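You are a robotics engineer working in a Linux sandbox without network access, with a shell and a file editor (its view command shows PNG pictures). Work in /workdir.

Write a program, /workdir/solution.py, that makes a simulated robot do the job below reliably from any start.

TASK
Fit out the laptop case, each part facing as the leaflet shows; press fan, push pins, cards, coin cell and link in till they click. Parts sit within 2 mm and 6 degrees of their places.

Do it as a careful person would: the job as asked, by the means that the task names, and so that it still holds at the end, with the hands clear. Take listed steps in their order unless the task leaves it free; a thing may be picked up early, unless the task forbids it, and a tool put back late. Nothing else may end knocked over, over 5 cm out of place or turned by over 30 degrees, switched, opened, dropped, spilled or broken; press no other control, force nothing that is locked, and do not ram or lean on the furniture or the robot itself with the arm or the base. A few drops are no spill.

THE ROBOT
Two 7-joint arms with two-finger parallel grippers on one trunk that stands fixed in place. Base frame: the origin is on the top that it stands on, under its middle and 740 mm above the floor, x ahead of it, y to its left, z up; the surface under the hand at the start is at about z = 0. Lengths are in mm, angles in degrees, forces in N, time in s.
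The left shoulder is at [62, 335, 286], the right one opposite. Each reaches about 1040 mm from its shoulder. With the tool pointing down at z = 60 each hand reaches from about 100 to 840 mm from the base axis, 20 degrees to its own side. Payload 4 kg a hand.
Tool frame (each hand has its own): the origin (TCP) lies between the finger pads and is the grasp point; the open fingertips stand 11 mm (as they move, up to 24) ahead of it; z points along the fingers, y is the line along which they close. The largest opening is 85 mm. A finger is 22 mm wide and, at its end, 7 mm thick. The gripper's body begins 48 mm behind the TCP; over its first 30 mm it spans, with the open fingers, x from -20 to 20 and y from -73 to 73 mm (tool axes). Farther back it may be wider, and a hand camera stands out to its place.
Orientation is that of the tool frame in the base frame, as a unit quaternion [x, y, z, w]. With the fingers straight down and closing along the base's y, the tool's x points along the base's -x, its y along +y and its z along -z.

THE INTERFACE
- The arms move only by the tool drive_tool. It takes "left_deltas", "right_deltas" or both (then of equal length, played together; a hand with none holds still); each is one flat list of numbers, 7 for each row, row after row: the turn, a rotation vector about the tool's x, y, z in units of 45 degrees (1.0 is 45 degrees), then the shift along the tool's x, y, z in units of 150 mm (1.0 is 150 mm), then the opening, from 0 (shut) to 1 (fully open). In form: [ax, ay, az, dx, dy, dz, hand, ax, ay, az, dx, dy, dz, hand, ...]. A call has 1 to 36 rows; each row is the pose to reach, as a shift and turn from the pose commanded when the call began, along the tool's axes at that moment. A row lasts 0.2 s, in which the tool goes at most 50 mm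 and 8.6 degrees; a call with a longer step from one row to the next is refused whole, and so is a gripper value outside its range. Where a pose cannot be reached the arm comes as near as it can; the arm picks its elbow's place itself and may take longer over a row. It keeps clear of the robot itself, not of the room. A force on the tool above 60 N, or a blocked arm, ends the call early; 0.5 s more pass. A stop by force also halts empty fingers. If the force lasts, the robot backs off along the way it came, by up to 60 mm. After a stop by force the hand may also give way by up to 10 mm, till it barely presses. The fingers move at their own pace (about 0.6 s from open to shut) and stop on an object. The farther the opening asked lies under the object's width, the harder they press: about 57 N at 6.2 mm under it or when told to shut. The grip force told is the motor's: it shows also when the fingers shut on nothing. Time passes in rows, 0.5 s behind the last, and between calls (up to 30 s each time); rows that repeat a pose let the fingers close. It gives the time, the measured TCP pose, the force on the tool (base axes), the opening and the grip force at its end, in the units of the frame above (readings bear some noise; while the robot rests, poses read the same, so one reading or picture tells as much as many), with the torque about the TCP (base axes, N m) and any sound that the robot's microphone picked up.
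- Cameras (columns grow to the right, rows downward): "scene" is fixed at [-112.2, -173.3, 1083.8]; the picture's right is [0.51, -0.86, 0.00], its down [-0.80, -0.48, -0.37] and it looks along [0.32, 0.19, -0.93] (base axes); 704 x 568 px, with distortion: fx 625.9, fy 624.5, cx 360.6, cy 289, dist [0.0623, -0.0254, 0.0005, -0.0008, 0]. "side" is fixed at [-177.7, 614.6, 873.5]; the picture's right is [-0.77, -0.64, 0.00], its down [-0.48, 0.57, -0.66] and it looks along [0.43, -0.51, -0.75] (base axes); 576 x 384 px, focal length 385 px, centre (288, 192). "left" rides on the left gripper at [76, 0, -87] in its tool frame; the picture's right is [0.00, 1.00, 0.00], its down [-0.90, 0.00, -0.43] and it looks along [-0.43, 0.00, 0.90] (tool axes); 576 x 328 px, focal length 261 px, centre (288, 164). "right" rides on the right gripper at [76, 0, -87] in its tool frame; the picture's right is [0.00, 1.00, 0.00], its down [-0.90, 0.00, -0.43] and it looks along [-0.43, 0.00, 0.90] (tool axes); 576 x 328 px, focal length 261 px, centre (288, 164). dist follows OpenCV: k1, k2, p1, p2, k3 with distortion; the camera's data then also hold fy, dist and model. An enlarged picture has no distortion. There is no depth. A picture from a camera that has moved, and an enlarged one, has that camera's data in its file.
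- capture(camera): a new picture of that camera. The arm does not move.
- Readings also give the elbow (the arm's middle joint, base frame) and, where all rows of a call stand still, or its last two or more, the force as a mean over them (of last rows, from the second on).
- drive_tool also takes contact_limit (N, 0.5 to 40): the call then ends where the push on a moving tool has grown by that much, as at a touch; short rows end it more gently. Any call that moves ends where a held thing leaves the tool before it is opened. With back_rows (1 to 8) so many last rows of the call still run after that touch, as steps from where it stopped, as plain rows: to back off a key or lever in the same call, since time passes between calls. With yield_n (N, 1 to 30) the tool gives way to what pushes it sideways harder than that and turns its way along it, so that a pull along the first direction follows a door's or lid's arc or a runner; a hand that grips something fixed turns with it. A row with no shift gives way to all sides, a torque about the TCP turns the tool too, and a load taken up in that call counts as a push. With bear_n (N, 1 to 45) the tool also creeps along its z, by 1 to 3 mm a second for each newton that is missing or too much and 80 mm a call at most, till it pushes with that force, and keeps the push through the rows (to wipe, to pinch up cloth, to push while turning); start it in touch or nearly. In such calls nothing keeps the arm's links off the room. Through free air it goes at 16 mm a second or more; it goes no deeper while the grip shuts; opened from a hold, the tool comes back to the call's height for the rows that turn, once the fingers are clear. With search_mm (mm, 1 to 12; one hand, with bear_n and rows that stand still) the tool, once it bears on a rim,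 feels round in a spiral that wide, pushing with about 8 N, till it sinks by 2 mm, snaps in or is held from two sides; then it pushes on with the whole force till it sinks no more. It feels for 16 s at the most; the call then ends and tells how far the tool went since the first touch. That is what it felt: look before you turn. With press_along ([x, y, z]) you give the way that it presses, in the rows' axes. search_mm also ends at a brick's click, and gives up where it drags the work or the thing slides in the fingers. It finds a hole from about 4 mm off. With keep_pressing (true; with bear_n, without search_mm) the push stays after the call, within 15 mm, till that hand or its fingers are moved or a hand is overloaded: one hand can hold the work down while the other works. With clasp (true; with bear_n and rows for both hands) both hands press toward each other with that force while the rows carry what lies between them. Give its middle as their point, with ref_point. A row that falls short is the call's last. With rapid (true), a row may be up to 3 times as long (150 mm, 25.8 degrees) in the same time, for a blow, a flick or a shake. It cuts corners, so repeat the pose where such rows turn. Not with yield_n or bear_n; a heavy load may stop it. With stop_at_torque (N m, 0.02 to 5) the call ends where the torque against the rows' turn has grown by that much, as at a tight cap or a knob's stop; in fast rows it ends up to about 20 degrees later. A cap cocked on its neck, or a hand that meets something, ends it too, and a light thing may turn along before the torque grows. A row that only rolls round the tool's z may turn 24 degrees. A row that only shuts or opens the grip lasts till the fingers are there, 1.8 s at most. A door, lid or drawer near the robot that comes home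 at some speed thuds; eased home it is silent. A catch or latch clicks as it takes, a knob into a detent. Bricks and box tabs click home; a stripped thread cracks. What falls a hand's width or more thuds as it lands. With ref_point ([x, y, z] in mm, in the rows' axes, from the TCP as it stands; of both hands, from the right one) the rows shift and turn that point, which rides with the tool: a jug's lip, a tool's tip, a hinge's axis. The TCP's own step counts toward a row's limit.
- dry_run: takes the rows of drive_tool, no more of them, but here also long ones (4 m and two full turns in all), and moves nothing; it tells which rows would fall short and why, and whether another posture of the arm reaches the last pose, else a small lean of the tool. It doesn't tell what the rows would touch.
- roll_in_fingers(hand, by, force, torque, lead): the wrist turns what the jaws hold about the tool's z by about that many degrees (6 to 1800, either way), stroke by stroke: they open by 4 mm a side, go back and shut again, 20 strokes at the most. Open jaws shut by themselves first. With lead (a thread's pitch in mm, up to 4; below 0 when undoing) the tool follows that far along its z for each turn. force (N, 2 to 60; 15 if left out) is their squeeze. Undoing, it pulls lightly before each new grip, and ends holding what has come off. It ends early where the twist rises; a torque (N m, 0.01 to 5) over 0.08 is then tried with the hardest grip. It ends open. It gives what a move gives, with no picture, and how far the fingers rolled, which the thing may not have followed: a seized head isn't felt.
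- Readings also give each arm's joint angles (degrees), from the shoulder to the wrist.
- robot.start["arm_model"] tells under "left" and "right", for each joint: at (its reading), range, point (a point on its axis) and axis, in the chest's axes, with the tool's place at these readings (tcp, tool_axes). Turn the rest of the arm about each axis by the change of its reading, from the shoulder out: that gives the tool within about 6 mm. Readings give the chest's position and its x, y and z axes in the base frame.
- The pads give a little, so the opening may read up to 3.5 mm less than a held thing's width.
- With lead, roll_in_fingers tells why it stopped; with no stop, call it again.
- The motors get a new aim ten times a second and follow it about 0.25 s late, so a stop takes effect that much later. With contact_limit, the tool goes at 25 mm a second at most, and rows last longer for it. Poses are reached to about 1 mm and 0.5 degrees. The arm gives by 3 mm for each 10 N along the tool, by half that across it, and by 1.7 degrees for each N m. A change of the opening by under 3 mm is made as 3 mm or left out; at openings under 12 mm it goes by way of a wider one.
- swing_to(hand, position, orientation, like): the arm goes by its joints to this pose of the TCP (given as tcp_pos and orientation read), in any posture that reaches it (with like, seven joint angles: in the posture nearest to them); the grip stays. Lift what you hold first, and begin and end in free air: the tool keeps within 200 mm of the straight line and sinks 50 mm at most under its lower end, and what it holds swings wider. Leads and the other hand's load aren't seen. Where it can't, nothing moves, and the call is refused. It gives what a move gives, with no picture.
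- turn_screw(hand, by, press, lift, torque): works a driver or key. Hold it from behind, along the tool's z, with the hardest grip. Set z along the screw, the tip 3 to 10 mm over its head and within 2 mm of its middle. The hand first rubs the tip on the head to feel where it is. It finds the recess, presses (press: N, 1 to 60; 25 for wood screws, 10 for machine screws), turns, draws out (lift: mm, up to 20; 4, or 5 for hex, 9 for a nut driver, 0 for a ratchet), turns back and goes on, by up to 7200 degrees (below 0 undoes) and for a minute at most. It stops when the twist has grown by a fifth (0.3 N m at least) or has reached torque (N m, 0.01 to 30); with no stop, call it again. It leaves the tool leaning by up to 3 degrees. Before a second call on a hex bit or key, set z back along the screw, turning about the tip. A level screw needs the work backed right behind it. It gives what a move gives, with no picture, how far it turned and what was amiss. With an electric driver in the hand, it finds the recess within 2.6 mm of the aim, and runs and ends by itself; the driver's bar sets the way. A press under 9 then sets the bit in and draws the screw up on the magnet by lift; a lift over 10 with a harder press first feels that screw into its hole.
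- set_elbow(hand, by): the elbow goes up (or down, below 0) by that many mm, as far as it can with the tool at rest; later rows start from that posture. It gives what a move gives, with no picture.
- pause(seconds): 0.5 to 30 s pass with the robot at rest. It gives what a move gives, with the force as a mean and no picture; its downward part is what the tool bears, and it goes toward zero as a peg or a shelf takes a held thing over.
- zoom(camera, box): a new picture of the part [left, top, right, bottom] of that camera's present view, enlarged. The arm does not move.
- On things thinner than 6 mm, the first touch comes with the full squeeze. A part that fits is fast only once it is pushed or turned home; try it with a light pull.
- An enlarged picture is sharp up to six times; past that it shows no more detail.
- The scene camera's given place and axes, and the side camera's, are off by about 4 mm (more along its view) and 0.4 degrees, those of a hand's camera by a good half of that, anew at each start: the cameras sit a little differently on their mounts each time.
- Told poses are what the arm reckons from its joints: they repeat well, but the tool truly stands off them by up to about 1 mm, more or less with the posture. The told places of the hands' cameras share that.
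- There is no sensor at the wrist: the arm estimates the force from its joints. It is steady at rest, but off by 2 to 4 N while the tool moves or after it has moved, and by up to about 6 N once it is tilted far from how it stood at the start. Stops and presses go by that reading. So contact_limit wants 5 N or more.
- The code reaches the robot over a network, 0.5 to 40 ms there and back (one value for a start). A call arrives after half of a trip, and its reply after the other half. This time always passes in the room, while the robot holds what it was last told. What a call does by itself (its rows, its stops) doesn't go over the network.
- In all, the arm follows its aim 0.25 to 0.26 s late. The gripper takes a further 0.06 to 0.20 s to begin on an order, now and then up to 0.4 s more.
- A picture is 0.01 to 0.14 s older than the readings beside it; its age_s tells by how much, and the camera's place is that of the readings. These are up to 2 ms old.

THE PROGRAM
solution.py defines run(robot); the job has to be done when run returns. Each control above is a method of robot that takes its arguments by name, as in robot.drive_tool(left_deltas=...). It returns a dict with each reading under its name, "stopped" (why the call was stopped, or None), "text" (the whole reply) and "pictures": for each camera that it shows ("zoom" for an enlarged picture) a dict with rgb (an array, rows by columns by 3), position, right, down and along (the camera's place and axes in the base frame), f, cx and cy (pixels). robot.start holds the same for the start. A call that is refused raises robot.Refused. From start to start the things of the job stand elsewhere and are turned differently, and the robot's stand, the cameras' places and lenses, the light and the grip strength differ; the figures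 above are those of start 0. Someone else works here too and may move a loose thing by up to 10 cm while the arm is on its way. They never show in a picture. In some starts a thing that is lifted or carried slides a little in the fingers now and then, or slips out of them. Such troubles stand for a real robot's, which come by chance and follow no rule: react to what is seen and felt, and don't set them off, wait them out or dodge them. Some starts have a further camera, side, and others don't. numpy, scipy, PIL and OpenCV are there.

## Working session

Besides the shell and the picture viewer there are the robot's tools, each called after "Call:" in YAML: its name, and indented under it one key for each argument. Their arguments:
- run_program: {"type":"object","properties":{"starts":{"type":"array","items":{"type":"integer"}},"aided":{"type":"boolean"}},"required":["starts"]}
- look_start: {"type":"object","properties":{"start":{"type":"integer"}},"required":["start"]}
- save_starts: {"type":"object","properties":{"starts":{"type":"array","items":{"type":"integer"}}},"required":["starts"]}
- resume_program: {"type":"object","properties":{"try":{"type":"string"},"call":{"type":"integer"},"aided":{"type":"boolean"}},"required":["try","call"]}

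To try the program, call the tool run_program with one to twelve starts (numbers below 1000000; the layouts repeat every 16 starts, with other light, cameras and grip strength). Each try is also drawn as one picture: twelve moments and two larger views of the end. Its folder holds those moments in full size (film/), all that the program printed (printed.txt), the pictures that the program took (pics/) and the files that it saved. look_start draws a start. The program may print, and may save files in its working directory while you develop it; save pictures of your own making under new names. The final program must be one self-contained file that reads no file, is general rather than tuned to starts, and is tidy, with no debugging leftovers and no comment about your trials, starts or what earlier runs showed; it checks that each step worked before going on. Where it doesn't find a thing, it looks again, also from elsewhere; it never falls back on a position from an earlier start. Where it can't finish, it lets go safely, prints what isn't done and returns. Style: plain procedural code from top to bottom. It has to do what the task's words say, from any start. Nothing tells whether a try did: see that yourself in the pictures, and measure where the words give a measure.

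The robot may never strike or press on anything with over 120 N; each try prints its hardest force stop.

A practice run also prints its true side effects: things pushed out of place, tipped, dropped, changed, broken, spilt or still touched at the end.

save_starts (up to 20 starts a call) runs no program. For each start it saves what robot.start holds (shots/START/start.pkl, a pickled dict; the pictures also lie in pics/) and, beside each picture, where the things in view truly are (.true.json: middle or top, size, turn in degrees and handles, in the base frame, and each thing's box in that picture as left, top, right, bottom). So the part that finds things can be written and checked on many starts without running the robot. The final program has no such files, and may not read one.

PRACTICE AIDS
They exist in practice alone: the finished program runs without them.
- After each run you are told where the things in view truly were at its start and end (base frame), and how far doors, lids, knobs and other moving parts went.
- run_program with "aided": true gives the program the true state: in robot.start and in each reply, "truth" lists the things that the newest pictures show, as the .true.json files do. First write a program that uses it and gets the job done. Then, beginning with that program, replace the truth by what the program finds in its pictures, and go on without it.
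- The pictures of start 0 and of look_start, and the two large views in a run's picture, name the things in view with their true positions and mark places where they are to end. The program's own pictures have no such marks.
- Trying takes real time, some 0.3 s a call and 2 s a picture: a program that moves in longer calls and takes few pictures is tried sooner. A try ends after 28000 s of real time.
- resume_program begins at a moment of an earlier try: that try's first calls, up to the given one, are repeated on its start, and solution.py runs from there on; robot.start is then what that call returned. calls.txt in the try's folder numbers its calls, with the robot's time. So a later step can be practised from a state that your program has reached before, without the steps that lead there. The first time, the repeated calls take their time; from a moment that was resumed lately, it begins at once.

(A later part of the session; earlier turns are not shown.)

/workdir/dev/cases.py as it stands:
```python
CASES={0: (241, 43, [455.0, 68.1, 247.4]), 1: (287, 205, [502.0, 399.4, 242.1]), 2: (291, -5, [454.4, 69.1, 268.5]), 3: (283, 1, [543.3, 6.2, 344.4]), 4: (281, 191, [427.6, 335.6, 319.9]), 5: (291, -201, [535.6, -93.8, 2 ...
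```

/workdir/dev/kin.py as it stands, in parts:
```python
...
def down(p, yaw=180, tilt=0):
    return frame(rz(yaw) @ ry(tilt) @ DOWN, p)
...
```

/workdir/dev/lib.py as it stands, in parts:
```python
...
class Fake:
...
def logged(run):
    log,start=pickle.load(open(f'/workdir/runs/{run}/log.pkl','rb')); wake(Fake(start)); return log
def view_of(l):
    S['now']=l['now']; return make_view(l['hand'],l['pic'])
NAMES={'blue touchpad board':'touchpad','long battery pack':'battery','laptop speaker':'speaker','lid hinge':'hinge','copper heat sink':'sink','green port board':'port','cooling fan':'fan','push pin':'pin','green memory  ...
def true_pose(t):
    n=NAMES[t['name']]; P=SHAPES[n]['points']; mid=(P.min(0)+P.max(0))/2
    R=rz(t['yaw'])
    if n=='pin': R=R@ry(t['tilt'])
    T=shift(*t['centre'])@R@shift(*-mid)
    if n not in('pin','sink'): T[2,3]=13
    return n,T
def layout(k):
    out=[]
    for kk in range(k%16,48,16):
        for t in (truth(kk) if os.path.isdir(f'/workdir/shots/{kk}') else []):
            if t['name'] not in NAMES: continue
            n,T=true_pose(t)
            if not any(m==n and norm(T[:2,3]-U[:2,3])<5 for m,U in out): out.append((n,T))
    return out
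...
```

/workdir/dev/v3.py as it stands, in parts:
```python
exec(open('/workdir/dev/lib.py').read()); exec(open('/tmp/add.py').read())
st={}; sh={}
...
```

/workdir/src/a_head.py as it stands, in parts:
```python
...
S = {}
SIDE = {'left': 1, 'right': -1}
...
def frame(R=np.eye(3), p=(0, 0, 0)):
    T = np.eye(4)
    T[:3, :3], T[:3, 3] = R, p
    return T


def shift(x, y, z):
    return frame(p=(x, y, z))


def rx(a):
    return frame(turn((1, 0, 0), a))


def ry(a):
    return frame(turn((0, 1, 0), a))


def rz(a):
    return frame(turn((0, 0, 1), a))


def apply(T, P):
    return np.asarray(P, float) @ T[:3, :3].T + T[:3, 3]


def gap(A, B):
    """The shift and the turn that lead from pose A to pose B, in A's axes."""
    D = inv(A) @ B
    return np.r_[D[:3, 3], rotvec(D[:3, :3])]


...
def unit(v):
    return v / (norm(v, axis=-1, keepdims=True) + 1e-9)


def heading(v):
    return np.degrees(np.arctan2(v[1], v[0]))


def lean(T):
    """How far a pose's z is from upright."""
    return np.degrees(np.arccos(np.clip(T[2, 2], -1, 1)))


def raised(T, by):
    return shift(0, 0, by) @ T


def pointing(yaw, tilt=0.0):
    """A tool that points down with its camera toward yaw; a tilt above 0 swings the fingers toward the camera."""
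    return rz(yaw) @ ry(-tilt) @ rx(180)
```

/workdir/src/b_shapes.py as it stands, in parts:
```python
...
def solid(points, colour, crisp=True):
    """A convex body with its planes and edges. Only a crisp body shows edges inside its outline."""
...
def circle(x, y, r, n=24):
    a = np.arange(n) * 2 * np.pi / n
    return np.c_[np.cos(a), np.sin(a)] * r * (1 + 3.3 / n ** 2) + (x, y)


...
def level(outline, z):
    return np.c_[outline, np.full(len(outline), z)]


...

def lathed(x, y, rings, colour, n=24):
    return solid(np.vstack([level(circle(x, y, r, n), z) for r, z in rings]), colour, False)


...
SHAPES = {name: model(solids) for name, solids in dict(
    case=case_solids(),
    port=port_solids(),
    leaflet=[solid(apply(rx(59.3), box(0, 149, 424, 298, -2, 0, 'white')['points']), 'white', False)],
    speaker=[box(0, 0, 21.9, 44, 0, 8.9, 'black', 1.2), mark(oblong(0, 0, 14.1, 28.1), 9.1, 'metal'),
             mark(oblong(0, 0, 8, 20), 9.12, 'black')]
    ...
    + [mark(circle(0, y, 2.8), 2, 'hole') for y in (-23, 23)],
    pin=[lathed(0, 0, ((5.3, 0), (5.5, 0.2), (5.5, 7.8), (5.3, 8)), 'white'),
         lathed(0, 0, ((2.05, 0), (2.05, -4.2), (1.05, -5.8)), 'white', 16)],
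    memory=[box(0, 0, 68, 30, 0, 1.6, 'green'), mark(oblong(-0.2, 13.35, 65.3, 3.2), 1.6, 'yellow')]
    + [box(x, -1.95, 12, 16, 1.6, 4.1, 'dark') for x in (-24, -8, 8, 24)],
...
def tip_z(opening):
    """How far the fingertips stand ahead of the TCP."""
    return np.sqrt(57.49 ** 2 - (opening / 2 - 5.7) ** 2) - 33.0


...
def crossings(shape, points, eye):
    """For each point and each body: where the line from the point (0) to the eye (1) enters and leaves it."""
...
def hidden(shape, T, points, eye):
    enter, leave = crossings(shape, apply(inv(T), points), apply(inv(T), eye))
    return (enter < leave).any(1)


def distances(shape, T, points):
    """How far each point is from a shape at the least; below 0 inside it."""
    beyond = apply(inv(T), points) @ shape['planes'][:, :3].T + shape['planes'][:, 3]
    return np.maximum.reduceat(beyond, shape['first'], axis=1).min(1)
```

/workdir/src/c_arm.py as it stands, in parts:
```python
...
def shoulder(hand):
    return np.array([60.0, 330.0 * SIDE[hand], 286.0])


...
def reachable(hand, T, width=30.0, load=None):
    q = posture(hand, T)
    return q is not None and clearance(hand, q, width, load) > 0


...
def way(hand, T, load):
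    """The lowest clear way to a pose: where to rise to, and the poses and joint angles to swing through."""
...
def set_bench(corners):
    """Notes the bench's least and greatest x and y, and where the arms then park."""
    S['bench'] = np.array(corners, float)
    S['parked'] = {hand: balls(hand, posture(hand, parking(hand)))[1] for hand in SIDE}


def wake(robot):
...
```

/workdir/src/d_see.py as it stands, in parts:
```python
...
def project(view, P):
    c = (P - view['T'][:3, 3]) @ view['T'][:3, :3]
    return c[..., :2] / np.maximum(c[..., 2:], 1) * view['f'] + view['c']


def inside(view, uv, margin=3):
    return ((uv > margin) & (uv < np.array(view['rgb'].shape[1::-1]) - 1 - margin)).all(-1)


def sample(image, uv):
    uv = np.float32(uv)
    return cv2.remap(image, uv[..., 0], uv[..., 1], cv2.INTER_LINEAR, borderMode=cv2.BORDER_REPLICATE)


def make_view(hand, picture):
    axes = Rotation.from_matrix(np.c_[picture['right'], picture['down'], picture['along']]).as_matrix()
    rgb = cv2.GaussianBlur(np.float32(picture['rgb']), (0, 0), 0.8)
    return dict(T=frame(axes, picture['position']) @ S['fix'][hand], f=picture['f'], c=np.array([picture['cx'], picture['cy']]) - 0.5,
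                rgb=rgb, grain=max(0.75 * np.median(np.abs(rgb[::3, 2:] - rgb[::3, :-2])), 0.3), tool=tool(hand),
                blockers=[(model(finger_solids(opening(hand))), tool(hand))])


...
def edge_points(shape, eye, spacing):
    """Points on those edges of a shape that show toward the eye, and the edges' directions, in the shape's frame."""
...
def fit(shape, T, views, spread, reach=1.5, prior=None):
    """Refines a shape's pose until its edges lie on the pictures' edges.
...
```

```bash
cd /workdir; python3 - <<'E'
s=open('src/b_shapes.py').read()
old=s[s.index("    pin=[lathed"):s.index("    memory=[")]
new="""    pin=[solid(apply(ry(90), level_rings(rings, n)), 'white', False)
         for rings, n in ((((5.3, 0), (5.5, 0.2), (5.5, 7.8), (5.3, 8)), 24), (((2.05, 0), (2.05, -4.2), (1.05, -5.8)), 16))],
"""
s=s.replace(old,new)
s=s.replace("""def lathed(x, y, rings, colour, n=24):
    return solid(np.vstack([level(circle(x, y, r, n), z) for r, z in rings]), colour, False)
""","""def level_rings(rings, n):
    return np.vstack([level(circle(0, 0, r, n), z) for r, z in rings])


def lathed(x, y, rings, colour, n=24):
    return solid(level_rings(rings, n) + (x, y, 0), colour, False)
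""")
open('src/b_shapes.py','w').write(s)
s=open('dev/lib.py').read()
s=s.replace("R=R@ry(t['tilt'])","R=R@ry(t['tilt']-90)")
open('dev/lib.py','w').write(s)
s=open('src/d_see.py').read()
s=s.replace("rgb=rgb, grain","hand=hand, rgb=rgb, grain")
open('src/d_see.py','w').write(s)
E
cat > src/e_find.py <<'E'


# ---------------------------------------------------------------- finding things

# The ranges of brightness, of red against green and of blue against green that each colour takes.
TINTS = dict(black=((0, -0.1, -0.1), (0.6, 0.1, 0.1)), dark=((0, -0.15, -0.1), (0.9, 0.15, 0.12)),
             white=((0.5, -0.08, -0.12), (2, 0.08, 0.06)), metal=((0.2, -0.08, -0.08), (2, 0.1, 0.08)),
             green=((0, -1, -1), (1.1, -0.06, -0.06)), blue=((0, -1, 0.04), (1.1, 0, 1)), red=((0, 0.1, -0.1), (1.1, 1, 0.1)),
             orange=((0, 0.1, -1), (1.1, 1, -0.06)), yellow=((0.3, -0.2, -1), (1.3, 0.3, -0.05)))
ALIKE_AFTER = dict(speaker=180, touchpad=180, link=180, coin=90)
TRAY, PAD = 6.0, 13.0


def rays(view, uv):
    return np.concatenate([(uv - view['c']) / view['f'], np.ones_like(uv[..., :1])], -1) @ view['T'][:3, :3].T


def ground(view, uv, z):
    """Where the pixels' rays meet the level z."""
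    eye, along = view['T'][:3, 3], rays(view, np.asarray(uv, float))
    return eye + along * (z - eye[2]) / np.minimum(along[..., 2:], -0.05)


def tint(view, rgb):
    r, g, b = np.moveaxis(rgb / S['white'][view['hand']], -1, 0)
    bright = (r + g + b) / 3
    return np.stack([bright, (r - g) / (bright + 0.2), (b - g) / (bright + 0.2)], -1)


def is_mat(view, uv):
    bright, red, blue = np.moveaxis(tint(view, sample(view['rgb'], uv)), -1, 0)
    return (red < -0.09) & (blue > red) & (blue < 0.03) & (bright < 0.65) & inside(view, uv)


def colour_match(shape, T, view):
    """How well the picture's colours agree with those of a shape at this pose, from 0 to 1."""
    outline, eye = project(view, apply(T, shape['points'])), view['T'][:3, 3]
    uv = np.mgrid[0:1:24j, 0:1:24j].reshape(2, -1).T * np.ptp(outline, axis=0) + outline.min(0)
    beyond = eye + rays(view, uv) * 1.3 * norm(T[:3, 3] - eye)
    enter, leave = crossings(shape, apply(inv(T), beyond), apply(inv(T), eye))
    names = np.array([s['colour'] for s in shape['solids']])[np.where(enter < leave, leave, 0).argmax(1)]
    hit, seen = (enter < leave).any(1) & inside(view, uv), tint(view, sample(view['rgb'], uv[None])[0])
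    total, weights = 0.0, 1e-9
    for name in set(names[hit]) & set(TINTS):
        these = seen[hit & (names == name)]
        miss = (these - np.clip(these, *TINTS[name])) / (0.12, 0.04, 0.04)
        total, weights = total + np.exp(-(miss ** 2).sum(1)).sum(), weights + len(these)
    return total / weights


def plan_view(view, z, pitch, area):
    """The picture's edge directions on the level z as seen from above, and the x and y of its first cell."""
    corners = ground(view, [(0, 0), (576, 0), (0, 328), (576, 328)], z)[:, :2]
    low, high = np.maximum(corners.min(0), area[0]), np.minimum(corners.max(0), area[1])
    if (high - low).min() < 8 * pitch:
        return None, low
    x, y = np.meshgrid(np.arange(low[0], high[0], pitch), np.arange(low[1], high[1], pitch))
    uv = project(view, np.stack([x, y, np.full_like(x, z)], -1))
    blur = max(0.4 * pitch * view['f'] / (view['T'][2, 3] - z), 0.3)
    top = sample(cv2.GaussianBlur(view['rgb'], (0, 0), blur), uv)
    gx, gy = (cv2.Sobel(top, cv2.CV_32F, *axis) / 8 for axis in ((1, 0), (0, 1)))
    field = np.stack([(gx * gx - gy * gy).mean(2), (2 * gx * gy).mean(2)], -1)
    field *= inside(view, uv)[..., None] / (norm(field, axis=2, keepdims=True) + (view['grain'] + 1.5) ** 2)
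    return cv2.GaussianBlur(np.float32(field), (0, 0), 0.7), low


def stances(name):
    """The ways in which a thing rests on the level z = 0, each with the angle after which it looks the same."""
    if name == 'pin':
        return [(shift(-2, 0, 5.5), 360), (shift(0, 0, 8) @ ry(90), 1)]
    return [(raised(np.eye(4), 3 * (name == 'sink')), ALIKE_AFTER.get(name, 360))]


def matches(name, view, area, z, pitch, count, yaws=None):
    """The best places for a shape's outline in a picture: (score, pose), were its top at the level z."""
    shape, found = SHAPES[name], []
    field, low = plan_view(view, z, pitch, area)
    if field is None:
        return []
    for stance, period in stances(name):
        eye = apply(inv(stance), (0.0, 0.0, 3000.0))
        points, along = edge_points(shape, eye, pitch * 0.7)
        shown = ~hidden(shape, np.eye(4), points, eye)
        points, along = apply(stance, points[shown]), along[shown] @ stance[:3, :3].T
        radius = norm(points[:, :2], axis=1).max() / pitch
        half = int(radius) + 2
        padded = cv2.copyMakeBorder(field, half, half, half, half, cv2.BORDER_CONSTANT)
        best, best_yaw = np.zeros(field.shape[:2]), np.zeros(field.shape[:2])
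        for yaw in np.arange(0, period, min(150 / radius, 20)) if yaws is None else yaws:
            cell = np.round(apply(rz(yaw), points)[:, :2] / pitch).astype(int) + half
            angle = 2 * (np.arctan2(along[:, 1], along[:, 0]) + np.radians(yaw + 90))
            pattern = np.zeros((2 * half + 1, 2 * half + 1, 2), np.float32)
            np.add.at(pattern, (cell[:, 1], cell[:, 0]), np.c_[np.cos(angle), np.sin(angle)] / len(cell))
            score = cv2.matchTemplate(padded, pattern, cv2.TM_CCORR)
            best, best_yaw = np.maximum(best, score), np.where(score > best, yaw, best_yaw)
        rows, columns = np.nonzero((best == cv2.dilate(best, np.ones((9, 9)))) & (best > 0.15))
        for k in np.argsort(-best[rows, columns])[:count]:
            r, c = rows[k], columns[k]
            place = shift(*(low + np.array([c, r]) * pitch), z - np.median(points[:, 2]))
            found.append((best[r, c], place @ rz(best_yaw[r, c]) @ stance))
    return sorted(found, key=lambda match: -match[0])


def lowest(name, T):
    return apply(T, SHAPES[name]['points'])[:, 2].min()


def slid(T, view, z):
    """A pose moved along the camera's ray until its origin has risen by z."""
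    along = T[:3, 3] - view['T'][:3, 3]
    return shift(*(along * z / along[2])) @ T


def looseness(name, mm, tilt):
    """The spread for a fit: a pin may not roll, since nothing shows it."""
    return (*mm, 0.01, tilt, 10) if name == 'pin' else (*mm, tilt, tilt, 6)


def likeness(name, T, views, shares):
    return float(np.mean([share * colour_match(SHAPES[name], T, view) for view, share in zip(views, shares)]))


def sightings(name, views, area, wanted=lambda T: True, tries=8):
    """Where a part may lie in these pictures, best first: (score, pose, picture)."""
    size = np.ptp(SHAPES[name]['points'], axis=0).max()
    rough = []
    for view in views:
        pitch = max(size / 45, 0.9 * view['T'][2, 3] / view['f'], 0.6)
        rough += [(score, T, view) for score, T in matches(name, view, area, 14, pitch, 12) if wanted(T) and not any(
            hidden(shape, pose, T[None, :3, 3], view['T'][:3, 3])[0] for shape, pose in view['blockers'] if shape is not SHAPES['case'])]
    rough = [(score * (0.15 + colour_match(SHAPES[name], T, view)), T, view) for score, T, view in rough]
    found = []
    for _, T, view in sorted(rough, key=lambda match: -match[0])[:tries]:
        fits = [fit(SHAPES[name], slid(T, view, z - lowest(name, T)), [view], looseness(name, (4, 4, 4), 8 if name == 'sink' else 1.5), 2)
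                for z in (0, PAD)]
        T, shares = max(fits, key=lambda result: result[1][0])
        found.append((likeness(name, T, [view], shares), T, view))
    found.sort(key=lambda match: -match[0])
    return [one for k, one in enumerate(found) if all(norm(one[1][:2, 3] - other[1][:2, 3]) > 14 for other in found[:k])]


def find_case(views):
    rough = [(*match, view) for view in views for match in matches('case', view, S['bench'], 12, 2.5, 2, np.arange(-104, -75, 2))]
    fits = [fit(SHAPES['case'], slid(T, view, -T[2, 3]), [view], (6, 6, 2, 0.1, 0.1, 2), 3) for _, T, view in rough]
    return max(((shares[0], T) for T, shares in fits), key=lambda result: result[0], default=(0, None))


def find_leaflet(views):
    """Seeks the pose behind the case at which the leaflet's outline has paper inside it and none outside."""
    def outline(grow):
        along = np.linspace(0.05, 0.95, 12)
        return apply(rx(59.3), [(424 * t - 212, -grow, 0) for t in along] + [(u * (212 + grow), 298 * t, 0) for t in along for u in (-1, 1)])

    def contrast(poses, view):
        pale = []
        for grow in (-5, 5):
            uv = project(view, outline(grow) @ poses[:, :3, :3].transpose(0, 2, 1) + poses[:, None, :3, 3])
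            pale.append(np.where(inside(view, uv), np.minimum(sample(view['rgb'], uv).min(-1) / S['white'][view['hand']].min(), 0.6), np.nan))
        return np.nansum(pale[0] - pale[1], axis=1)

    poses = np.array([S['case'] @ shift(x, y, 0) @ rz(yaw)
                      for x in range(-150, 151, 6) for y in range(125, 290, 5) for yaw in range(-18, 19, 3)])
    score = sum(contrast(poses, view) for view in views)
    return score.max(), poses[score.argmax()]
E
cat > dev/v4.py <<'E'
exec(open('/workdir/dev/lib.py').read())
for k in map(int,sys.argv[1].split(',')):
    L=logged(f'010_start{k}'); V=[view_of(l) for l in L if l['tag'][0]=='over']
    S['white']={}
    for h in SIDE:
        px=np.concatenate([v['rgb'][::4,::4].reshape(-1,3) for v in V if v['hand']==h]); S['white'][h]=np.median(px[px.min(1)>np.percentile(px.min(1),88)],0)
    t=time.time(); s,S['case']=find_case([view_of(L[0])]); print(k,'case',round(s,2),S['case'][:3,3],CASES[k][:2],time.time()-t)
    cx,cy=S['case'][:2,3]; set_bench([(cx-390,cy-650),(cx+410,cy+650)])
    t=time.time(); s,S['leaflet']=find_leaflet(V); print('leaflet',s,gap(S['case'],S['leaflet']),time.time()-t)
    for v in V: v['blockers'].append((SHAPES['leaflet'],S['leaflet']))
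    lay=layout(k)
    for n in NAMES.values():
        t=time.time(); F=sightings(n,V,S['bench'],lambda T:(np.abs(apply(inv(S['case']),T[:3,3])[:2])>(174,120)).any(),12)
        o=[]
        for s,T,v in F[:4]:
            d=min((norm(T[:2,3]-U[:2,3]),abs((heading(T[:,0])-heading(U[:,0])+ALIKE_AFTER.get(n,360)/2)%ALIKE_AFTER.get(n,360)-ALIKE_AFTER.get(n,360)/2)) for m,U in lay if m==n)
            o.append(f'{s:.2f}'+(f'({d[0]:.0f},{d[1]:.0f})' if d[0]<15 else f'X[{T[0,3]:.0f},{T[1,3]:.0f}]'))
        print(' ',n,*o,f'{time.time()-t:.1f}s')
E
python3 dev/v4.py 0,4
```

```text
0 case 0.81 [235.91  51.59  -4.29] (241, 43) 0.5544188022613525
leaflet 14.187098 [  0. 195.   0.  -0.   0.  -0.] 2.6264567375183105
  touchpad 0.95(3,1) 0.36X[-30,-1] 0.32X[421,-276] 0.30X[401,-213] 2.8s
  battery 0.84(3,0) 0.37X[184,432] 0.34X[41,-386] 0.31X[-6,-372] 1.6s
  speaker 0.97(3,0) 0.96(2,0) 0.39X[435,475] 0.35X[435,428] 2.5s
  hinge 0.90(1,0) 0.88(1,0) 0.71X[221,502] 0.67X[219,449] 14.3s
  sink 0.86(2,0) 0.33X[303,-125] 0.29X[261,-126] 0.28X[136,-126] 4.6s
  port 0.88(5,0) 0.24X[353,-378] 0.17X[361,-217] 0.14X[281,-228] 4.5s
  fan 0.84(3,0) 0.45X[215,485] 0.41X[160,-315] 0.40X[148,-359] 9.1s
  pin 1.00(5,179) 0.92X[184,368] 0.75X[237,366] 0.58X[108,-331] 4.6s
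  memory 0.93(5,0) 0.91(5,1) 0.71X[350,-215] 0.68X[348,-252] 5.2s
  storage 0.91(4,1) 0.45X[224,-224] 0.20X[586,252] 0.20X[591,-150] 3.9s
  coin 0.86(5,13) 0.71X[241,366] 0.65X[185,367] 0.60X[241,333] 2.0s
  radio 0.86(5,1) 0.55X[224,447] 0.49X[226,503] 0.49X[414,-368] 9.9sTraceback (most recent call last):
  File "/workdir/dev/v4.py", line 16, in <module>
    d=min((norm(T[:2,3]-U[:2,3]),abs((heading(T[:,0])-heading(U[:,0])+ALIKE_AFTER.get(n,360)/2)%ALIKE_AFTER.get(n,360)-ALIKE_AFTER.get(n,360)/2)) for m,U in lay if m==n)
ValueError: min() iterable argument is empty
```

```bash
cd /workdir; sed -i 's|pitch = max(size / 45, 0.9 \* view|pitch = max(size / 32, 0.9 * view|' src/e_find.py
python3 - <<'E'
s=open('/workdir/dev/v4.py').read()
s=s.replace("d=min((norm","d=min([(99,0)]+[(norm").replace("for m,U in lay if m==n)","for m,U in lay if m==n])")
s=s.replace("for n in NAMES.values():","got=[]\n    for n in 'battery port sink touchpad fan storage memory speaker link hinge radio coin pin'.split():")
s=s.replace(">(174,120)).any(),12)",">(174,120)).any() and all(distances(SHAPES[m],U,T[None,:3,3]*(1,1,0)+(0,0,U[2,3]+1))[0]>3 for m,U in got),12)\n        got+=[(n,T) for s,T,v in F[:2 if n in('speaker','hinge','memory') else 1]]")
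s=s.replace("print(' ',n,*o,f'{time.time()-t:.1f}s')","print(' ',n,*o[:5 if n=='pin' else 3],f'{time.time()-t:.0f}s',end=';')").replace("F[:4]","F[:5]")
open('/workdir/dev/v4.py','w').write(s)
E
(python3 dev/v4.py 0,4,10 > /tmp/o1 2>&1 & python3 dev/v4.py 2,3 > /tmp/o2 2>&1; wait); cat /tmp/o1 /tmp/o2
```

```text
0 case 0.81 [235.91  51.59  -4.29] (241, 43) 0.8763256072998047
leaflet 14.187098 [  0. 195.   0.  -0.   0.  -0.] 2.6986708641052246
  battery 0.58(5,1) 0.36X[181,426] 0.34X[39,-386] 1s;  port 0.84(5,0) 0.24X[354,-379] 0.20X[298,-219] 2s;  sink 0.85(2,0) 0.28X[263,-125] 0.27X[135,-120] 3s;  touchpad 0.95(3,1) 0.30X[421,-275] 0.30X[401,-218] 1s;  fan 0.84(3,0) 0.43X[160,-315] 0.43X[215,485] 4s;  storage 0.91(4,1) 0.46X[224,-224] 0.21X[423,-414] 2s;  memory 0.93(5,0) 0.91(5,1) 0.68X[290,-218] 3s;  speaker 0.97(3,0) 0.96(2,0) 0.28X[112,-331] 1s;  link 0.82X[247,-362] 0.37X[-149,556] 0.30X[-154,575] 3s;  hinge 0.90(1,0) 0.89(1,0) 0.61X[107,-332] 8s;  radio 0.86(5,1) 0.40X[-154,608] 0.37X[163,-194] 10s;  coin 0.86(5,13) 0.62X[24,336] 0.62X[104,-326] 2s;  pin 1.00(5,179) 0.75(6,58) 0.58X[108,-331] 4s;4 case 0.77 [283.79 199.66  -6.26] (281, 191) 0.5919482707977295
leaflet 12.278257 [-78. 175.   0.   0.   0.   3.] 2.4691238403320312
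  battery 0.52(2,3) 0.38X[355,564] 0.17X[410,-171] 1s;  port 0.88(1,0) 0.32X[404,-260] 0.17X[271,-99] 2s;  sink 0.77(1,0) 0.22X[163,286] 0.10X[38,-402] 2s;  touchpad 0.98(0,0) 0.35X[36,36] 0.33X[408,-165] 1s;  fan 0.87(1,0) 0.39X[-16,-9] 0.29X[55,45] 4s;  storage 0.90(0,0) 0.47X[219,-82] 0.18X[390,-293] 2s;  memory 0.95(1,0) 0.92(1,0) 0.55X[279,-123] 2s;  speaker 0.98(2,0) 0.97(1,0) 0.31X[-4,-26] 1s;  link 0.72X[224,-227] 0.24X[31,4] 0.21X[-101,-21] 3s;  hinge 0.95(1,0) 0.86(2,0) 0.50X[420,-68] 7s;  radio 0.87(1,0) 0.37X[20,-0] 0.32X[366,636] 9s;  coin 0.94(1,4) 0.65X[638,-410] 0.51X[156,-256] 2s;  pin 0.83(3,175) 0.71X[12,-329] 0.69X[9,332] 0.53(1,153) 0.49X[90,-315] 4s;10 case 0.79 [233.08 200.77  -2.39] (239, 201) 0.7670624256134033
leaflet 7.91245 [-30. 195.   0.  -0.   0.   3.] 2.6241824626922607
  battery 0.68(1,0) 0.42X[179,495] 0.28X[281,480] 1s;  port 0.81(1,0) 0.22X[355,-110] 0.18X[35,339] 3s;  sink 0.80(0,1) 0.23X[348,28] 0.11X[277,-152] 2s;  touchpad 0.98(2,1) 0.37X[48,33] 0.30X[424,-181] 1s;  fan 0.83(1,0) 0.42X[-12,-4] 0.39X[607,48] 4s;  storage 0.84(2,1) 0.43X[250,-79] 0.24X[387,-307] 2s;  memory 0.94(2,0) 0.92(2,0) 0.71X[308,-88] 2s;  speaker 0.97(1,0) 0.97(1,1) 0.34X[-1,3] 1s;  link 0.86(2,1) 0.32X[-152,709] 0.28X[21,319] 3s;  hinge 0.94(3,0) 0.88(2,1) 0.62X[1,-12] 7s;  radio 0.93(2,1) 0.42X[28,2] 0.32X[25,330] 9s;  coin 0.83(1,2) 0.66X[22,335] 0.62X[589,-412] 2s;  pin 0.92(4,179) 0.91(3,44) 0.77X[21,-333] 0.58X[349,451] 0.42X[20,329] 4s;2 case 0.8 [283.19  -1.3   -8.22] (291, -5) 0.8596723079681396
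leaflet 10.112955 [ -6. 190.  -0.  -0.   0.  -0.] 2.741274356842041
  battery 0.71(2,0) 0.42X[216,-372] 0.24X[576,-183] 1s;  port 0.85(3,0) 0.27X[378,-284] 0.20X[414,-429] 3s;  sink 0.79(1,0) 0.21X[386,507] 0.20X[160,92] 3s;  touchpad 0.99(7,0) 0.33X[437,-268] 0.32X[-46,-5] 1s;  fan 0.87(3,0) 0.36X[380,-290] 0.35X[640,-191] 4s;  storage 0.90(5,1) 0.42X[262,-266] 0.23X[453,-459] 2s;  memory 0.94(4,0) 0.90(4,0) 0.71X[325,-264] 3s;  speaker 0.98(1,0) 0.98(2,0) 0.36X[44,144] 1s;  link 0.86X[278,-405] 0.33X[-100,506] 0.28X[-105,539] 3s;  hinge 0.96(3,0) 0.92(3,0) 0.50X[8,-125] 8s;  radio 0.99(5,0) 0.38X[-105,558] 0.37X[88,116] 10s;  coin 0.82(3,0) 0.72X[633,-606] 0.48X[9,-341] 2s;  pin 0.97(8,178) 0.62(9,42) 0.56X[6,-345] 0.51X[17,153] 0.48X[502,256] 5s;3 case 0.8 [284.3   -3.84  -4.48] (283, 1) 0.7414999008178711
leaflet 11.136803 [  0. 200.   0.  -0.  -0.  -0.] 2.5649611949920654
  battery 0.78(3,0) 0.28X[580,-181] 0.27X[252,-383] 1s;  port 0.84(2,0) 0.24X[443,-429] 0.21X[420,-431] 2s;  sink 0.76(9,0) 0.17X[422,264] 0.12X[421,285] 2s;  touchpad 0.94(1,0) 0.35X[-38,-16] 0.32X[-68,-18] 1s;  fan 0.86(4,0) 0.54X[257,440] 0.48X[256,421] 4s;  storage 0.96(2,0) 0.21X[456,255] 0.19X[634,-202] 2s;  memory 0.95(5,1) 0.94(2,0) 0.72X[412,-269] 2s;  speaker 0.98(4,0) 0.96(4,0) 0.34X[57,126] 1s;  link 0.85(3,0) 0.29X[252,479] 0.28X[37,116] 3s;  hinge 0.92(5,0) 0.91(3,0) 0.53X[483,-247] 7s;  radio 0.97(3,1) 0.47X[-5,-173] 0.38X[-105,560] 9s;  coin 0.87(3,3) 0.65X[635,-605] 0.53X[26,-145] 2s;  pin 0.84(4,17) 0.82(2,176) 0.70X[19,-352] 5s;
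```

```bash
cd /workdir; cat > src/f_plan.py <<'E'


# ---------------------------------------------------------------- choosing a grip

# The leaflet's steps: the part, its seat in the case and whether it is pressed.
STEPS = [('speaker', (-134, -65, 11), False), ('speaker', (134, -65, 11), False),
         ('hinge', (-122, 88.5, 11), False), ('hinge', (122, 88.5, 11), False),
         ('port', (125, 29, 12.7), False), ('touchpad', (0, -65, 11), False), ('fan', (-124.05, 19, 11), True),
         ('sink', (-58, 61, 17), False), ('pin', (-58, 84, 19), True), ('pin', (-58, 38, 19), True),
         ('memory', (18, 75, 15.3), True), ('memory', (18, 29, 15.3), True), ('coin', (-62, -5, 15.5), True),
         ('storage', (8, -11, 15.3), True), ('link', (96, 9, 16.5), True), ('radio', (118, 40.2, 16.4), True),
         ('battery', (0, -65, 14.3), False)]

# Where a part is held: the closing line's angle from its y, the width, the place of the fingertips,
# the depth of the hold, and how far the hold may slide along the part.
HOLDS = dict(speaker=[(90, 21.9, (0, 0, 2), 4, 0)], hinge=[(90, 39.7, (0, 5, 1), 4, 0)], port=[(90, 44, (0, 0, -0.8), 2.5, 0)],
             touchpad=[(0, 40, (0, 0, -0.8), 2, 0)], fan=[(0, 52, (0, 0, 2), 4, 3), (90, 52, (0, 0, 2), 4, 3)],
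             sink=[(0, 10, (-28, 0, 1.5), 3, 0)], memory=[(0, 30, (0, 0, -0.6), 2, 0)],
             coin=[(0, 19.8, (0, 0, 0.4), 2, 0), (90, 19.8, (0, 0, 0.4), 2, 0)], storage=[(0, 22, (0, 0, -0.8), 2, 0)],
             link=[(0, 13.9, (0, 0, 0.2), 2.5, 0)], radio=[(90, 19, (0, -2.85, 2.3), 1.5, 0)], battery=[(0, 53.6, (0, 0, 1), 4, 0)])
TILTS = (0, 8, -8, 15, -15, 22, -22, 30, -30)
LET_GO = 5.0


def corner_at(corner, yaw, tilt, width):
    """The tool's pose that puts the fingertips' lower corner at this point."""
    return shift(*corner) @ pointing(yaw, tilt) @ shift(np.copysign(11, tilt), 0, -tip_z(width))


def grips(name, T, staging=False):
    """The ways to hold a part that lies at T: (cost, the tool's pose in the part's frame, width)."""
    if name == 'pin':
        return pin_grips(T, staging)
    found = []
    for axis, width, place, depth, play in HOLDS[name]:
        for tilt in TILTS:
            a = np.radians(abs(tilt) + 0.01)
            back = (min(22 * np.cos(a), depth / np.tan(a)) - depth * np.tan(a)) / 2
            for flip in (0, 180):
                for slide in {0, play, -play}:
                    G = shift(*place) @ rz(axis + flip) @ corner_at((slide - np.copysign(back, tilt), 0, 0), 0, tilt, width)
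                    found.append((abs(tilt) / 8 + abs(slide) / 10, G, width))
    return found


def pin_grips(T, staging):
    """A lying pin is taken at the fingers' very tips and nearly square to them, so that its shaft stands out past
    them when the hand has turned over; a standing one is taken so that the hand can lay it down or set it in."""
    if abs(T[2, 0]) < 0.6:
        if staging:
            return [(abs(tilt) / 8, corner_at((4 - np.copysign(11 - abs(tilt) / 4, tilt), 0, -4.8), 0, tilt, 11), 11) if flip == 0 else
                    (abs(tilt) / 8, corner_at((4 + np.copysign(11 - abs(tilt) / 4, tilt), 0, -4.8), 180, tilt, 11), 11)
                    for tilt in TILTS for flip in (0, 180)]
        return [(0, corner_at((16.3, 0, -5.1), 0, -15, 11), 11)]
    top = T[2, 0] > 0
    return [(0, inv(T) @ shift(*T[:3, 3]) @ rz(yaw) @ corner_at((-11, 0, 1.5) if top else (-3 * np.sign(tilt), 0, -7.3), 0, tilt, 11), 11)
            for yaw in range(0, 360, 30) for tilt in ((0,) if top else (45, -45))]


def seat_poses(name, place):
    """The poses in the case's frame at which a part is home."""
    if name == 'pin':
        return [shift(*place) @ rz(yaw) @ ry(-90) for yaw in range(0, 360, 15)]
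    return [shift(*place)]


def finger_points(width, spread):
    """Points on the fingers' ends, in the tool's frame, while they open by so much from this width."""
    ends = [(x, 0) for x in np.linspace(-11.4, 11.4, 13)] + [(x, -z) for x in (-11.4, 11.4) for z in (2.5, 5, 9)]
    return np.array([(x, side * (w / 2 + y), tip_z(w) + z) for x, z in ends for side in (-1, 1)
                     for w, y in ((width, 0.3), (width, 2), (width, 4.2), (width, 6.6), (width + spread, 7))])


def in_case():
    """The case and what has been put in: (shape, pose in the case's frame)."""
    return [(SHAPES['case'], np.eye(4))] + [(SHAPES[STEPS[k][0]], T) for k, T in S['placed'].items()]


def headroom(T, width, spread, things, most=9.0):
    """How far the tool has to stay above this pose for the fingers to keep off these things."""
    points = apply(T, finger_points(width, spread))
    near = [(shape, pose) for shape, pose in things if distances(shape, pose, points.mean(0)[None])[0] < width / 2 + 30]
    for rise in np.arange(0, most, 0.3):
        if all(distances(shape, pose, points + (0, 0, rise)).min() > 0.1 for shape, pose in near):
            return rise
    return np.inf


def load_of(name, G):
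    points = SHAPES[name]['points']
    return apply(inv(G), points[ConvexHull(points).vertices])


def workable(hand, T, width, load=None):
    """Whether the hand can work at this pose and come to it from above."""
    return reachable(hand, T, width, load) and reachable(hand, raised(T, 45), width, load)


def pick_pose(name, T, G, width):
    """Where the tool goes for this grip, and what it costs to keep the fingers off all else. None if it cannot."""
    low = lowest(name, T)
    floor = TRAY if low > 10 else low
    others = [(SHAPES[thing['name']], thing['T']) for thing in S['things'] if norm(thing['T'][:2, 3] - T[:2, 3]) > 9]
    others += [(shape, S['case'] @ pose) for shape, pose in in_case()]
    pose = T @ G
    sunk = max(floor + 0.2 - apply(pose, [(x, y * width / 2, tip_z(width)) for x in (-11, 11) for y in (-1, 1)])[:, 2].min(), 0)
    rise = sunk + headroom(raised(pose, sunk), width, 8, others, 3)
    return (raised(pose, rise), rise) if rise < 3 else (None, np.inf)


def options(name, T, targets, things, staging=False):
    """Every way for one hand to take a part from T to one of the targets, best first."""
    found = []
    for cost, G, width in grips(name, T, staging):
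        hands = [hand for hand in SIDE if workable(hand, T @ G, width + 8)]
        pick, rise = pick_pose(name, T, G, width) if hands else (None, 0)
        if pick is None:
            continue
        G = inv(T) @ pick
        for extra, target in targets:
            able = [hand for hand in hands if workable(hand, target @ G, width, load_of(name, G))]
            drop = headroom(target @ G, width, LET_GO, things) if able else np.inf
            for hand in able:
                far = sum(abs(norm(pose[:2, 3] - shoulder(hand)[:2]) - 450) for pose in (pick, target)) / 600
                found.append(dict(cost=cost + extra + rise + drop + far, hand=hand, grip=G, width=width, target=target, drop=drop))
    return sorted((option for option in found if option['cost'] < np.inf), key=lambda option: option['cost'])


def seat_options(name, T, place):
    targets = [(0, S['case'] @ seat) for seat in seat_poses(name, place)]
    return options(name, T, targets, [(shape, S['case'] @ pose) for shape, pose in in_case()])


def tidied(name, T):
    """Of the poses that look the same, the one nearest to the case's turn; a pin's is the one with its y level."""
    if name == 'pin':
        y = unit(np.cross((0, 0, 1), T[:3, 0])) if abs(T[2, 0]) < 0.99 else T[:3, 1]
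        return frame(np.c_[T[:3, 0], y, np.cross(T[:3, 0], y)], T[:3, 3])
    period = ALIKE_AFTER.get(name, 360)
    return T @ rz(-period * round(heading((inv(S['case']) @ T)[:, 0]) / period))
E
cat > dev/v5.py <<'E'
exec(open('/workdir/dev/lib.py').read())
for k in map(int,sys.argv[1].split(',')):
    wake(Fake(k)); cx,cy=CASES[k][:2]; S['case']=shift(cx,cy,0)@rz(-90); set_bench([(cx-390,cy-650),(cx+410,cy+650)]); S['leaflet']=S['case']@shift(0,175,0)
    S['things']=[dict(name=n,T=tidied(n,T)) for n,T in layout(k)]; out=[]; t0=time.time()
    for i,(n,place,_) in enumerate(STEPS):
        c=[t for t in S['things'] if t['name']==n]
        if not c: out.append(n+'?'); continue
        O=[(seat_options(n,t['T'],place),t) for t in c]; O.sort(key=lambda o:o[0][0]['cost'] if o[0] else 99); o,t=O[0]
        if o:
            o=o[0]; tl=180-lean(t['T']@o['grip']); out.append(f"{n[:3]}:{o['hand'][0]}{tl:.0f}"+(f"/{o['drop']:.1f}" if len(sys.argv)>2 else '')+(f"#{len(O[0][0])}" if n=='pin' else ''))
        else: out.append(f"{n.upper()}({t['T'][0,3]:.0f},{t['T'][1,3]:.0f})")
        S['things']=[u for u in S['things'] if u is not t]; S['placed'][i]=seat_poses(n,place)[0]
    print(k,*out,f'{time.time()-t0:.0f}s')
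E
(python3 dev/v5.py 0,1,2,3,4,5,6,7 > /tmp/o1 2>&1 & python3 dev/v5.py 8,9,10,11,12,13,14,15 > /tmp/o2 2>&1; wait); cat /tmp/o1 /tmp/o2; python3 dev/v5.py 3 1
```

```text
0 spe:l15 spe:l15 hin:r15 hin:r0 por:r0 tou:r0 fan:l0 sin:r0 pin:r25#4 PIN(390,-97) mem:r0 mem:l0 coi:r0 sto:l0 link? rad:r8 bat:l0 23s
1 spe:l22 spe:l0 HINGE(188,474) HINGE(135,463) por:r0 tou:r0 fan:l0 sin:l0 pin:r15#7 pin:r15#9 mem:l0 mem:r0 coi:r0 sto:l0 link? rad:l8 bat:l15 16s
2 spe:l0 spe:l8 hin:r15 hin:r22 por:r0 tou:r0 fan:l0 sin:l0 pin:l15#5 pin:r15#4 mem:r0 mem:r0 coi:r0 sto:l0 link? rad:r8 bat:l0 31s
3 spe:l8 spe:l8 hin:r15 hin:r22 por:r0 tou:r0 fan:l0 sin:r0 pin:r15#5 PIN(438,-190) mem:r0 mem:r0 coi:r0 sto:l0 lin:r0 rad:r8 bat:l0 17s
4 spe:l22 spe:l0 HINGE(147,529) hin:l30 por:r0 tou:r0 fan:l15 sin:l0 pin:l15#3 pin:r15#6 mem:l0 mem:l0 coi:r8 sto:l0 link? rad:l8 bat:l15 22s
5 spe:r0 spe:r15 hin:r15 hin:r8 por:r0 tou:r15 fan:r0 sin:r0 PIN(532,-434) PIN(490,-387) mem:r0 mem:r8 coi:r0 STORAGE(151,-510) link? rad:r8 bat:l0 16s
6 spe:l15 spe:l8 HINGE(239,408) HINGE(185,411) por:r0 tou:r0 fan:l0 sin:l0 pin:r15#7 PIN(232,-288) mem:r0 mem:r0 coi:r0 sto:r0 link? rad:r8 bat:l0 13s
7 spe:l15 spe:l15 hin:r8 hin:r0 por:r0 tou:r0 fan:l8 sin:l0 pin:l15#5 PIN(330,-413) mem:r0 mem:r0 coi:r0 sto:l0 link? rad:l8 bat:l0 14s
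8 spe:r0 spe:r15 hin:r15 hin:r8 por:r0 tou:r15 fan:l0 sin:l0 pin:r15#3 PIN(174,-649) mem:r0 mem:r0 coi:r0 sto:l30 link? rad:r8 bat:l0 30s
9 spe:l15 spe:l0 hin:l0 hin:l8 por:r0 tou:r0 fan:l0 sin:l0 pin:r15#7 PIN(208,-343) mem:l0 mem:l0 coi:r0 sto:l0 lin:l0 rad:l8 bat:l8 24s
10 spe:l30 spe:l0 hin:l8 HINGE(119,540) por:r0 tou:r0 fan:l30 sin:l0 pin:l15#3 PIN(129,-221) mem:r0 mem:r0 coi:r8 sto:r0 lin:l0 rad:r8 bat:l22 15s
11 spe:l22 spe:l15 hin:r15 hin:r0 por:r0 tou:r0 fan:r8 sin:l0 pin:r15#7 PIN(42,-211) mem:r0 mem:r0 coi:r0 sto:l0 link? rad:r8 bat:l0 13s
12 spe:l15 spe:l8 hin:l8 HINGE(207,372) por:r0 tou:r0 fan:l0 sin:l0 pin:l15#10 PIN(438,-12) mem:l0 mem:r0 coi:r8 sto:l0 link? rad:l8 bat:l0 21s
13 spe:r0 spe:r15 hin:r15 hin:r15 por:r0 tou:r8 fan:r0 sin:r0 pin:r15#4 pin:r15#5 mem:r0 mem:r0 coi:r0 sto:r8 lin:r0 rad:r8 bat:l0 21s
14 spe:l22 spe:l0 hin:l8 HINGE(182,469) por:r0 tou:r8 fan:l8 sin:l0 pin:l15#11 pin:l15#3 mem:l0 mem:r0 coi:r0 sto:r0 lin:l0 rad:l8 bat:l15 15s
15 spe:l0 spe:l8 hin:r15 hin:l15 por:r0 tou:r15 fan:l0 sin:l0 pin:r15#9 PIN(520,-556) mem:r0 mem:r0 coi:r0 sto:l30 link? rad:r8 bat:l0 15s
3 spe:l8/0.0 spe:l8/0.0 hin:r15/0.0 hin:r22/2.1 por:r0/7.5 tou:r0/1.2 fan:l0/0.0 sin:r0/0.0 pin:r15/5.7#5 PIN(438,-190) mem:r0/1.2 mem:r0/1.5 coi:r0/0.0 sto:l0/0.0 lin:r0/0.0 rad:r8/0.3 bat:l0/0.0 8s
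```

```bash
cd /workdir; python3 - <<'E'
s=open('src/f_plan.py').read()
a=s.index("def pin_grips"); b=s.index("def finger_points")
s=s[:a]+'''def pin_grips(T, staging):
    """A lying pin is taken nearly square to the fingers with its shaft standing out past their side, so that the
    hand can turn over and set it in. A standing one is taken from above, or aslant if it has to be laid down."""
    if abs(T[2, 0]) < 0.6 and not staging:
        return [(0, corner_at((20.3, 0, -5.2), 0, -8, 11), 11)]
    if abs(T[2, 0]) < 0.6:
        return [(abs(tilt) / 8 + abs(slide) / 10, shift(4, 0, -5) @ rz(flip) @ corner_at((slide - np.copysign(11 - abs(tilt) / 4, tilt), 0, 0), 0, tilt, 11), 11)
                for tilt in TILTS for flip in (0, 180) for slide in (0, 7, -7)]
    ways = [((-11, 0, 1.5), 0)] if T[2, 0] > 0 else [((-3, 0, -7.5), 45), ((3, 0, -7.5), -45)]
    return [(0, inv(T) @ shift(*T[:3, 3]) @ rz(yaw) @ corner_at(corner, 0, tilt, 11), 11) for yaw in range(0, 360, 30) for corner, tilt in ways]


def seat_poses(name, place, G):
    """The poses in the case's frame at which a part held so is home. A pin leans a little to keep the hand up."""
    if name != 'pin':
        return [shift(*place)]
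    slant = max(15 + np.degrees(np.arcsin(G[0, 2])), 0)
    return [shift(*place) @ rz(yaw) @ shift(0, 0, -2) @ ry(slant - 90) @ shift(2, 0, 0) for yaw in range(0, 360, 15)]


'''+s[b:]
a=s.index("def options("); b=s.index("def tidied")
s=s[:a]+'''def stretch(hand, T):
    """A small cost for working near either end of the arm's reach."""
    return ((norm(apply(T, (0, 0, -310)) - shoulder(hand)) - 480) / 250) ** 4


def ways_out(name, T, staging=False):
    """The ways to lift a part from T, best first: (cost, hand, grip, width)."""
    found = []
    for cost, G, width in grips(name, T, staging):
        hands = [hand for hand in SIDE if workable(hand, T @ G, width + 8)]
        pose, rise = pick_pose(name, T, G, width) if hands else (None, 0)
        found += [(cost + rise + stretch(hand, pose), hand, inv(T) @ pose, width) for hand in hands if pose is not None]
    return sorted(found, key=lambda way: way[0])


def way_in(name, place, hand, G, width):
    """The best pose at the seat for a part held so: (cost, pose in the case's frame)."""
    found = [(np.inf, None)]
    for seat in seat_poses(name, place, G):
        T = S['case'] @ seat @ G
        if workable(hand, T, width, load_of(name, G)):
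            found.append((headroom(seat @ G, width, LET_GO, in_case(), 6) + stretch(hand, T), seat))
    return min(found, key=lambda way: way[0])


def direct_plan(name, T, place):
    """The best way for one hand to take a part from T to its seat, or None."""
    best = None
    for cost, hand, G, width in ways_out(name, T):
        if best and cost >= best['cost']:
            break
        extra, seat = way_in(name, place, hand, G, width)
        if cost + extra < (best['cost'] if best else np.inf):
            best = dict(cost=cost + extra, hand=hand, grip=G, width=width, seat=seat)
    return best


def free_spots(radius):
    """Places on the bare mat with this much room around them, the nearest to the case first."""
    x, y = np.meshgrid(np.arange(*S['bench'][:, 0], 4), np.arange(*S['bench'][:, 1], 4))
    P = np.stack([x, y, 0 * x], -1)
    bare = np.any([is_mat(view, project(view, P)) for view in S['views']], axis=0)
    bare = cv2.medianBlur(np.uint8(bare), 5)
    for thing in S['things']:
        bare[norm(P[..., :2] - thing['T'][:2, 3], axis=-1) < norm(SHAPES[thing['name']]['points'], axis=1).max()] = 0
    room = cv2.distanceTransform(np.pad(bare, 1), cv2.DIST_L2, 5)[1:-1, 1:-1] * 4
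    spots = P[::6, ::6][room[::6, ::6] > radius]
    return spots[np.argsort(norm(spots - S['case'][:3, 3], axis=1))]


def staging_plan(name, T, place, held=None):
    """A way to lay a part on the mat where it can be taken anew for its seat, or None. held is a grip already taken."""
    stance = stances(name)[0][0]
    stance = stance @ ry(4.5) @ shift(0, 0, -1.2) if name == 'sink' else stance
    onward = [(cost, hand, G, width) for cost, G, width in grips(name, stance) if cost < 3 for hand in SIDE
              if way_in(name, place, hand, G, width)[0] < np.inf]
    lifts = [held] if held else ways_out(name, T, True)[:8]
    for spot in free_spots(norm(SHAPES[name]['points'], axis=1).max() + 32):
        found = []
        for yaw in range(0, 360, 45):
            rest = shift(*spot) @ rz(yaw) @ stance
            later = next((cost + stretch(hand, rest @ G) for cost, hand, G, width in onward
                          if workable(hand, rest @ G, width + 8) and stretch(hand, rest @ G) < 0.4), None)
            for cost, hand, G, width in lifts if later is not None else []:
                lying = rest @ rx(np.degrees(np.arctan2(-G[2, 1], G[1, 1]))) if name == 'pin' else rest
                lying = lying @ rx(180) if name == 'pin' and (lying @ G)[2, 2] > 0 else lying
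                if workable(hand, raised(lying @ G, 8 * (name == 'pin')), width, load_of(name, G)):
                    found.append(dict(cost=10 + cost + later + stretch(hand, lying @ G), hand=hand, grip=G, width=width, rest=lying))
                    break
        if found:
            return min(found, key=lambda plan: plan['cost'])
    return None


'''+s[b:]
s=s.replace("LET_GO = 5.0","LET_GO = 3.0").replace("30, -30)","30, -30, 36, -36)")
open('src/f_plan.py','w').write(s)
s=open('dev/v5.py').read()
a=s.index("        O=["); b=s.index("        S['things']=[u")
s=s[:a]+'''        O=[(direct_plan(n,t['T'],place) or staging_plan(n,t['T'],place),t) for t in c]; O.sort(key=lambda o:o[0]['cost'] if o[0] else 99); o,t=O[0]
        if o:
            tl=180-lean(t['T']@o['grip'])
            if tl>20 or 'rest' in o or n=='pin' or len(sys.argv)>2: out.append(f"{n[:3]}:{o['hand'][0]}{tl:.0f}"+(f"/{headroom(o['seat']@o['grip'],o['width'],LET_GO,in_case()):.1f}" if 'seat' in o and (len(sys.argv)>2 or n=='pin') else '')+(f">({o['rest'][0,3]:.0f},{o['rest'][1,3]:.0f})" if 'rest' in o else ''))
        else: out.append(f"{n.upper()}({t['T'][0,3]:.0f},{t['T'][1,3]:.0f})")
'''+s[b:]
s=s.replace("seat_poses(n,place)[0]","shift(*place)@(ry(-90) if n=='pin' else np.eye(4))").replace("out.append(n+'?'); ","")
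s=s.replace("for k in map",'''def free_spots(radius):
    x,y=np.meshgrid(np.arange(*S['bench'][:,0],24),np.arange(*S['bench'][:,1],24)); P=np.stack([x,y,0*x],-1).reshape(-1,3); c=S['case'][:3,3]; d=np.abs(P-c)
    ok=~((d[:,0]<120+radius)&(d[:,1]<174+radius))&~((d[:,0]<220+radius)&(d[:,1]<520+radius)&(d[:,1]>220-radius))&~((P[:,0]>c[0]+175-radius)&(d[:,1]<240+radius))
    ok&=(P[:,:2]>S['bench'][0]+radius).all(1)&(P[:,:2]<S['bench'][1]-radius).all(1)
    for b in ((0,0),(55,330),(55,-330)): ok&=norm(P[:,:2]-b,axis=1)>60+radius
    P=P[ok]; return P[np.argsort(norm(P-c,axis=1))]
for k in map''')
open('dev/v5.py','w').write(s)
E
(python3 dev/v5.py 0,1,2,3,4,5,6,7 > /tmp/o1 2>&1 & python3 dev/v5.py 8,9,10,11,12,13,14,15 > /tmp/o2 2>&1; wait); cat /tmp/o1 /tmp/o2; python3 dev/v5.py 3 1
```

```text
0 hin:r0>(43,113) pin:r18/2.4 pin:r8>(67,87) 24s
1 spe:l22 hin:l30>(89,203) hin:l30>(89,203) pin:r8/2.4 pin:r8/2.4 13s
2 hin:r22 pin:r8/2.4 pin:l8/2.4 15s
3 hin:r22 pin:r8/2.4 pin:r30>(107,-1) 6s
4 spe:l22 hin:l22>(83,189) hin:l30 pin:r8/2.4 pin:l8/2.4 5s
5 pin:r30>(119,-203) PIN(490,-387) sto:r22>(93,-179) 14s
6 hin:l15>(91,105) hin:l22>(91,105) pin:r8/2.4 pin:l8>(115,103) 9s
7 hin:r0>(79,105) pin:l8/2.4 pin:r8/2.4 13s
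8 pin:r8/2.4 pin:r8/2.4 sto:l30 15s
9 hin:l22>(97,191) hin:l22>(97,191) pin:r8/2.4 pin:l8>(121,117) 22s
10 spe:l30 hin:l30>(41,199) hin:l30>(41,199) fan:r30 pin:l8/2.4 PIN(129,-221) bat:l22 54s
11 spe:l22 hin:r0>(27,119) pin:r8/2.4 pin:l8>(52,118) 10s
12 hin:l8>(93,97) hin:l22>(93,97) pin:l8/2.4 pin:r0>(118,96) 4s
13 pin:r8/2.4 pin:r8/2.4 3s
14 spe:l22 hin:l30>(83,199) hin:l30>(83,199) pin:l8/2.4 pin:r8/2.4 4s
15 pin:r8/2.4 pin:r8>(104,-108) sto:l30 4s
3 spe:l8/0.0 spe:l8/0.0 hin:r15/0.0 hin:r22/2.1 por:r0/0.0 tou:r0/1.2 fan:l0/0.0 sin:r0/0.0 pin:r8/2.4 pin:r30>(107,-1) mem:r0/1.2 mem:r0/1.5 coi:r0/0.0 sto:l0/0.0 lin:r8/0.0 rad:r8/0.6 bat:l0/0.0 4s
```

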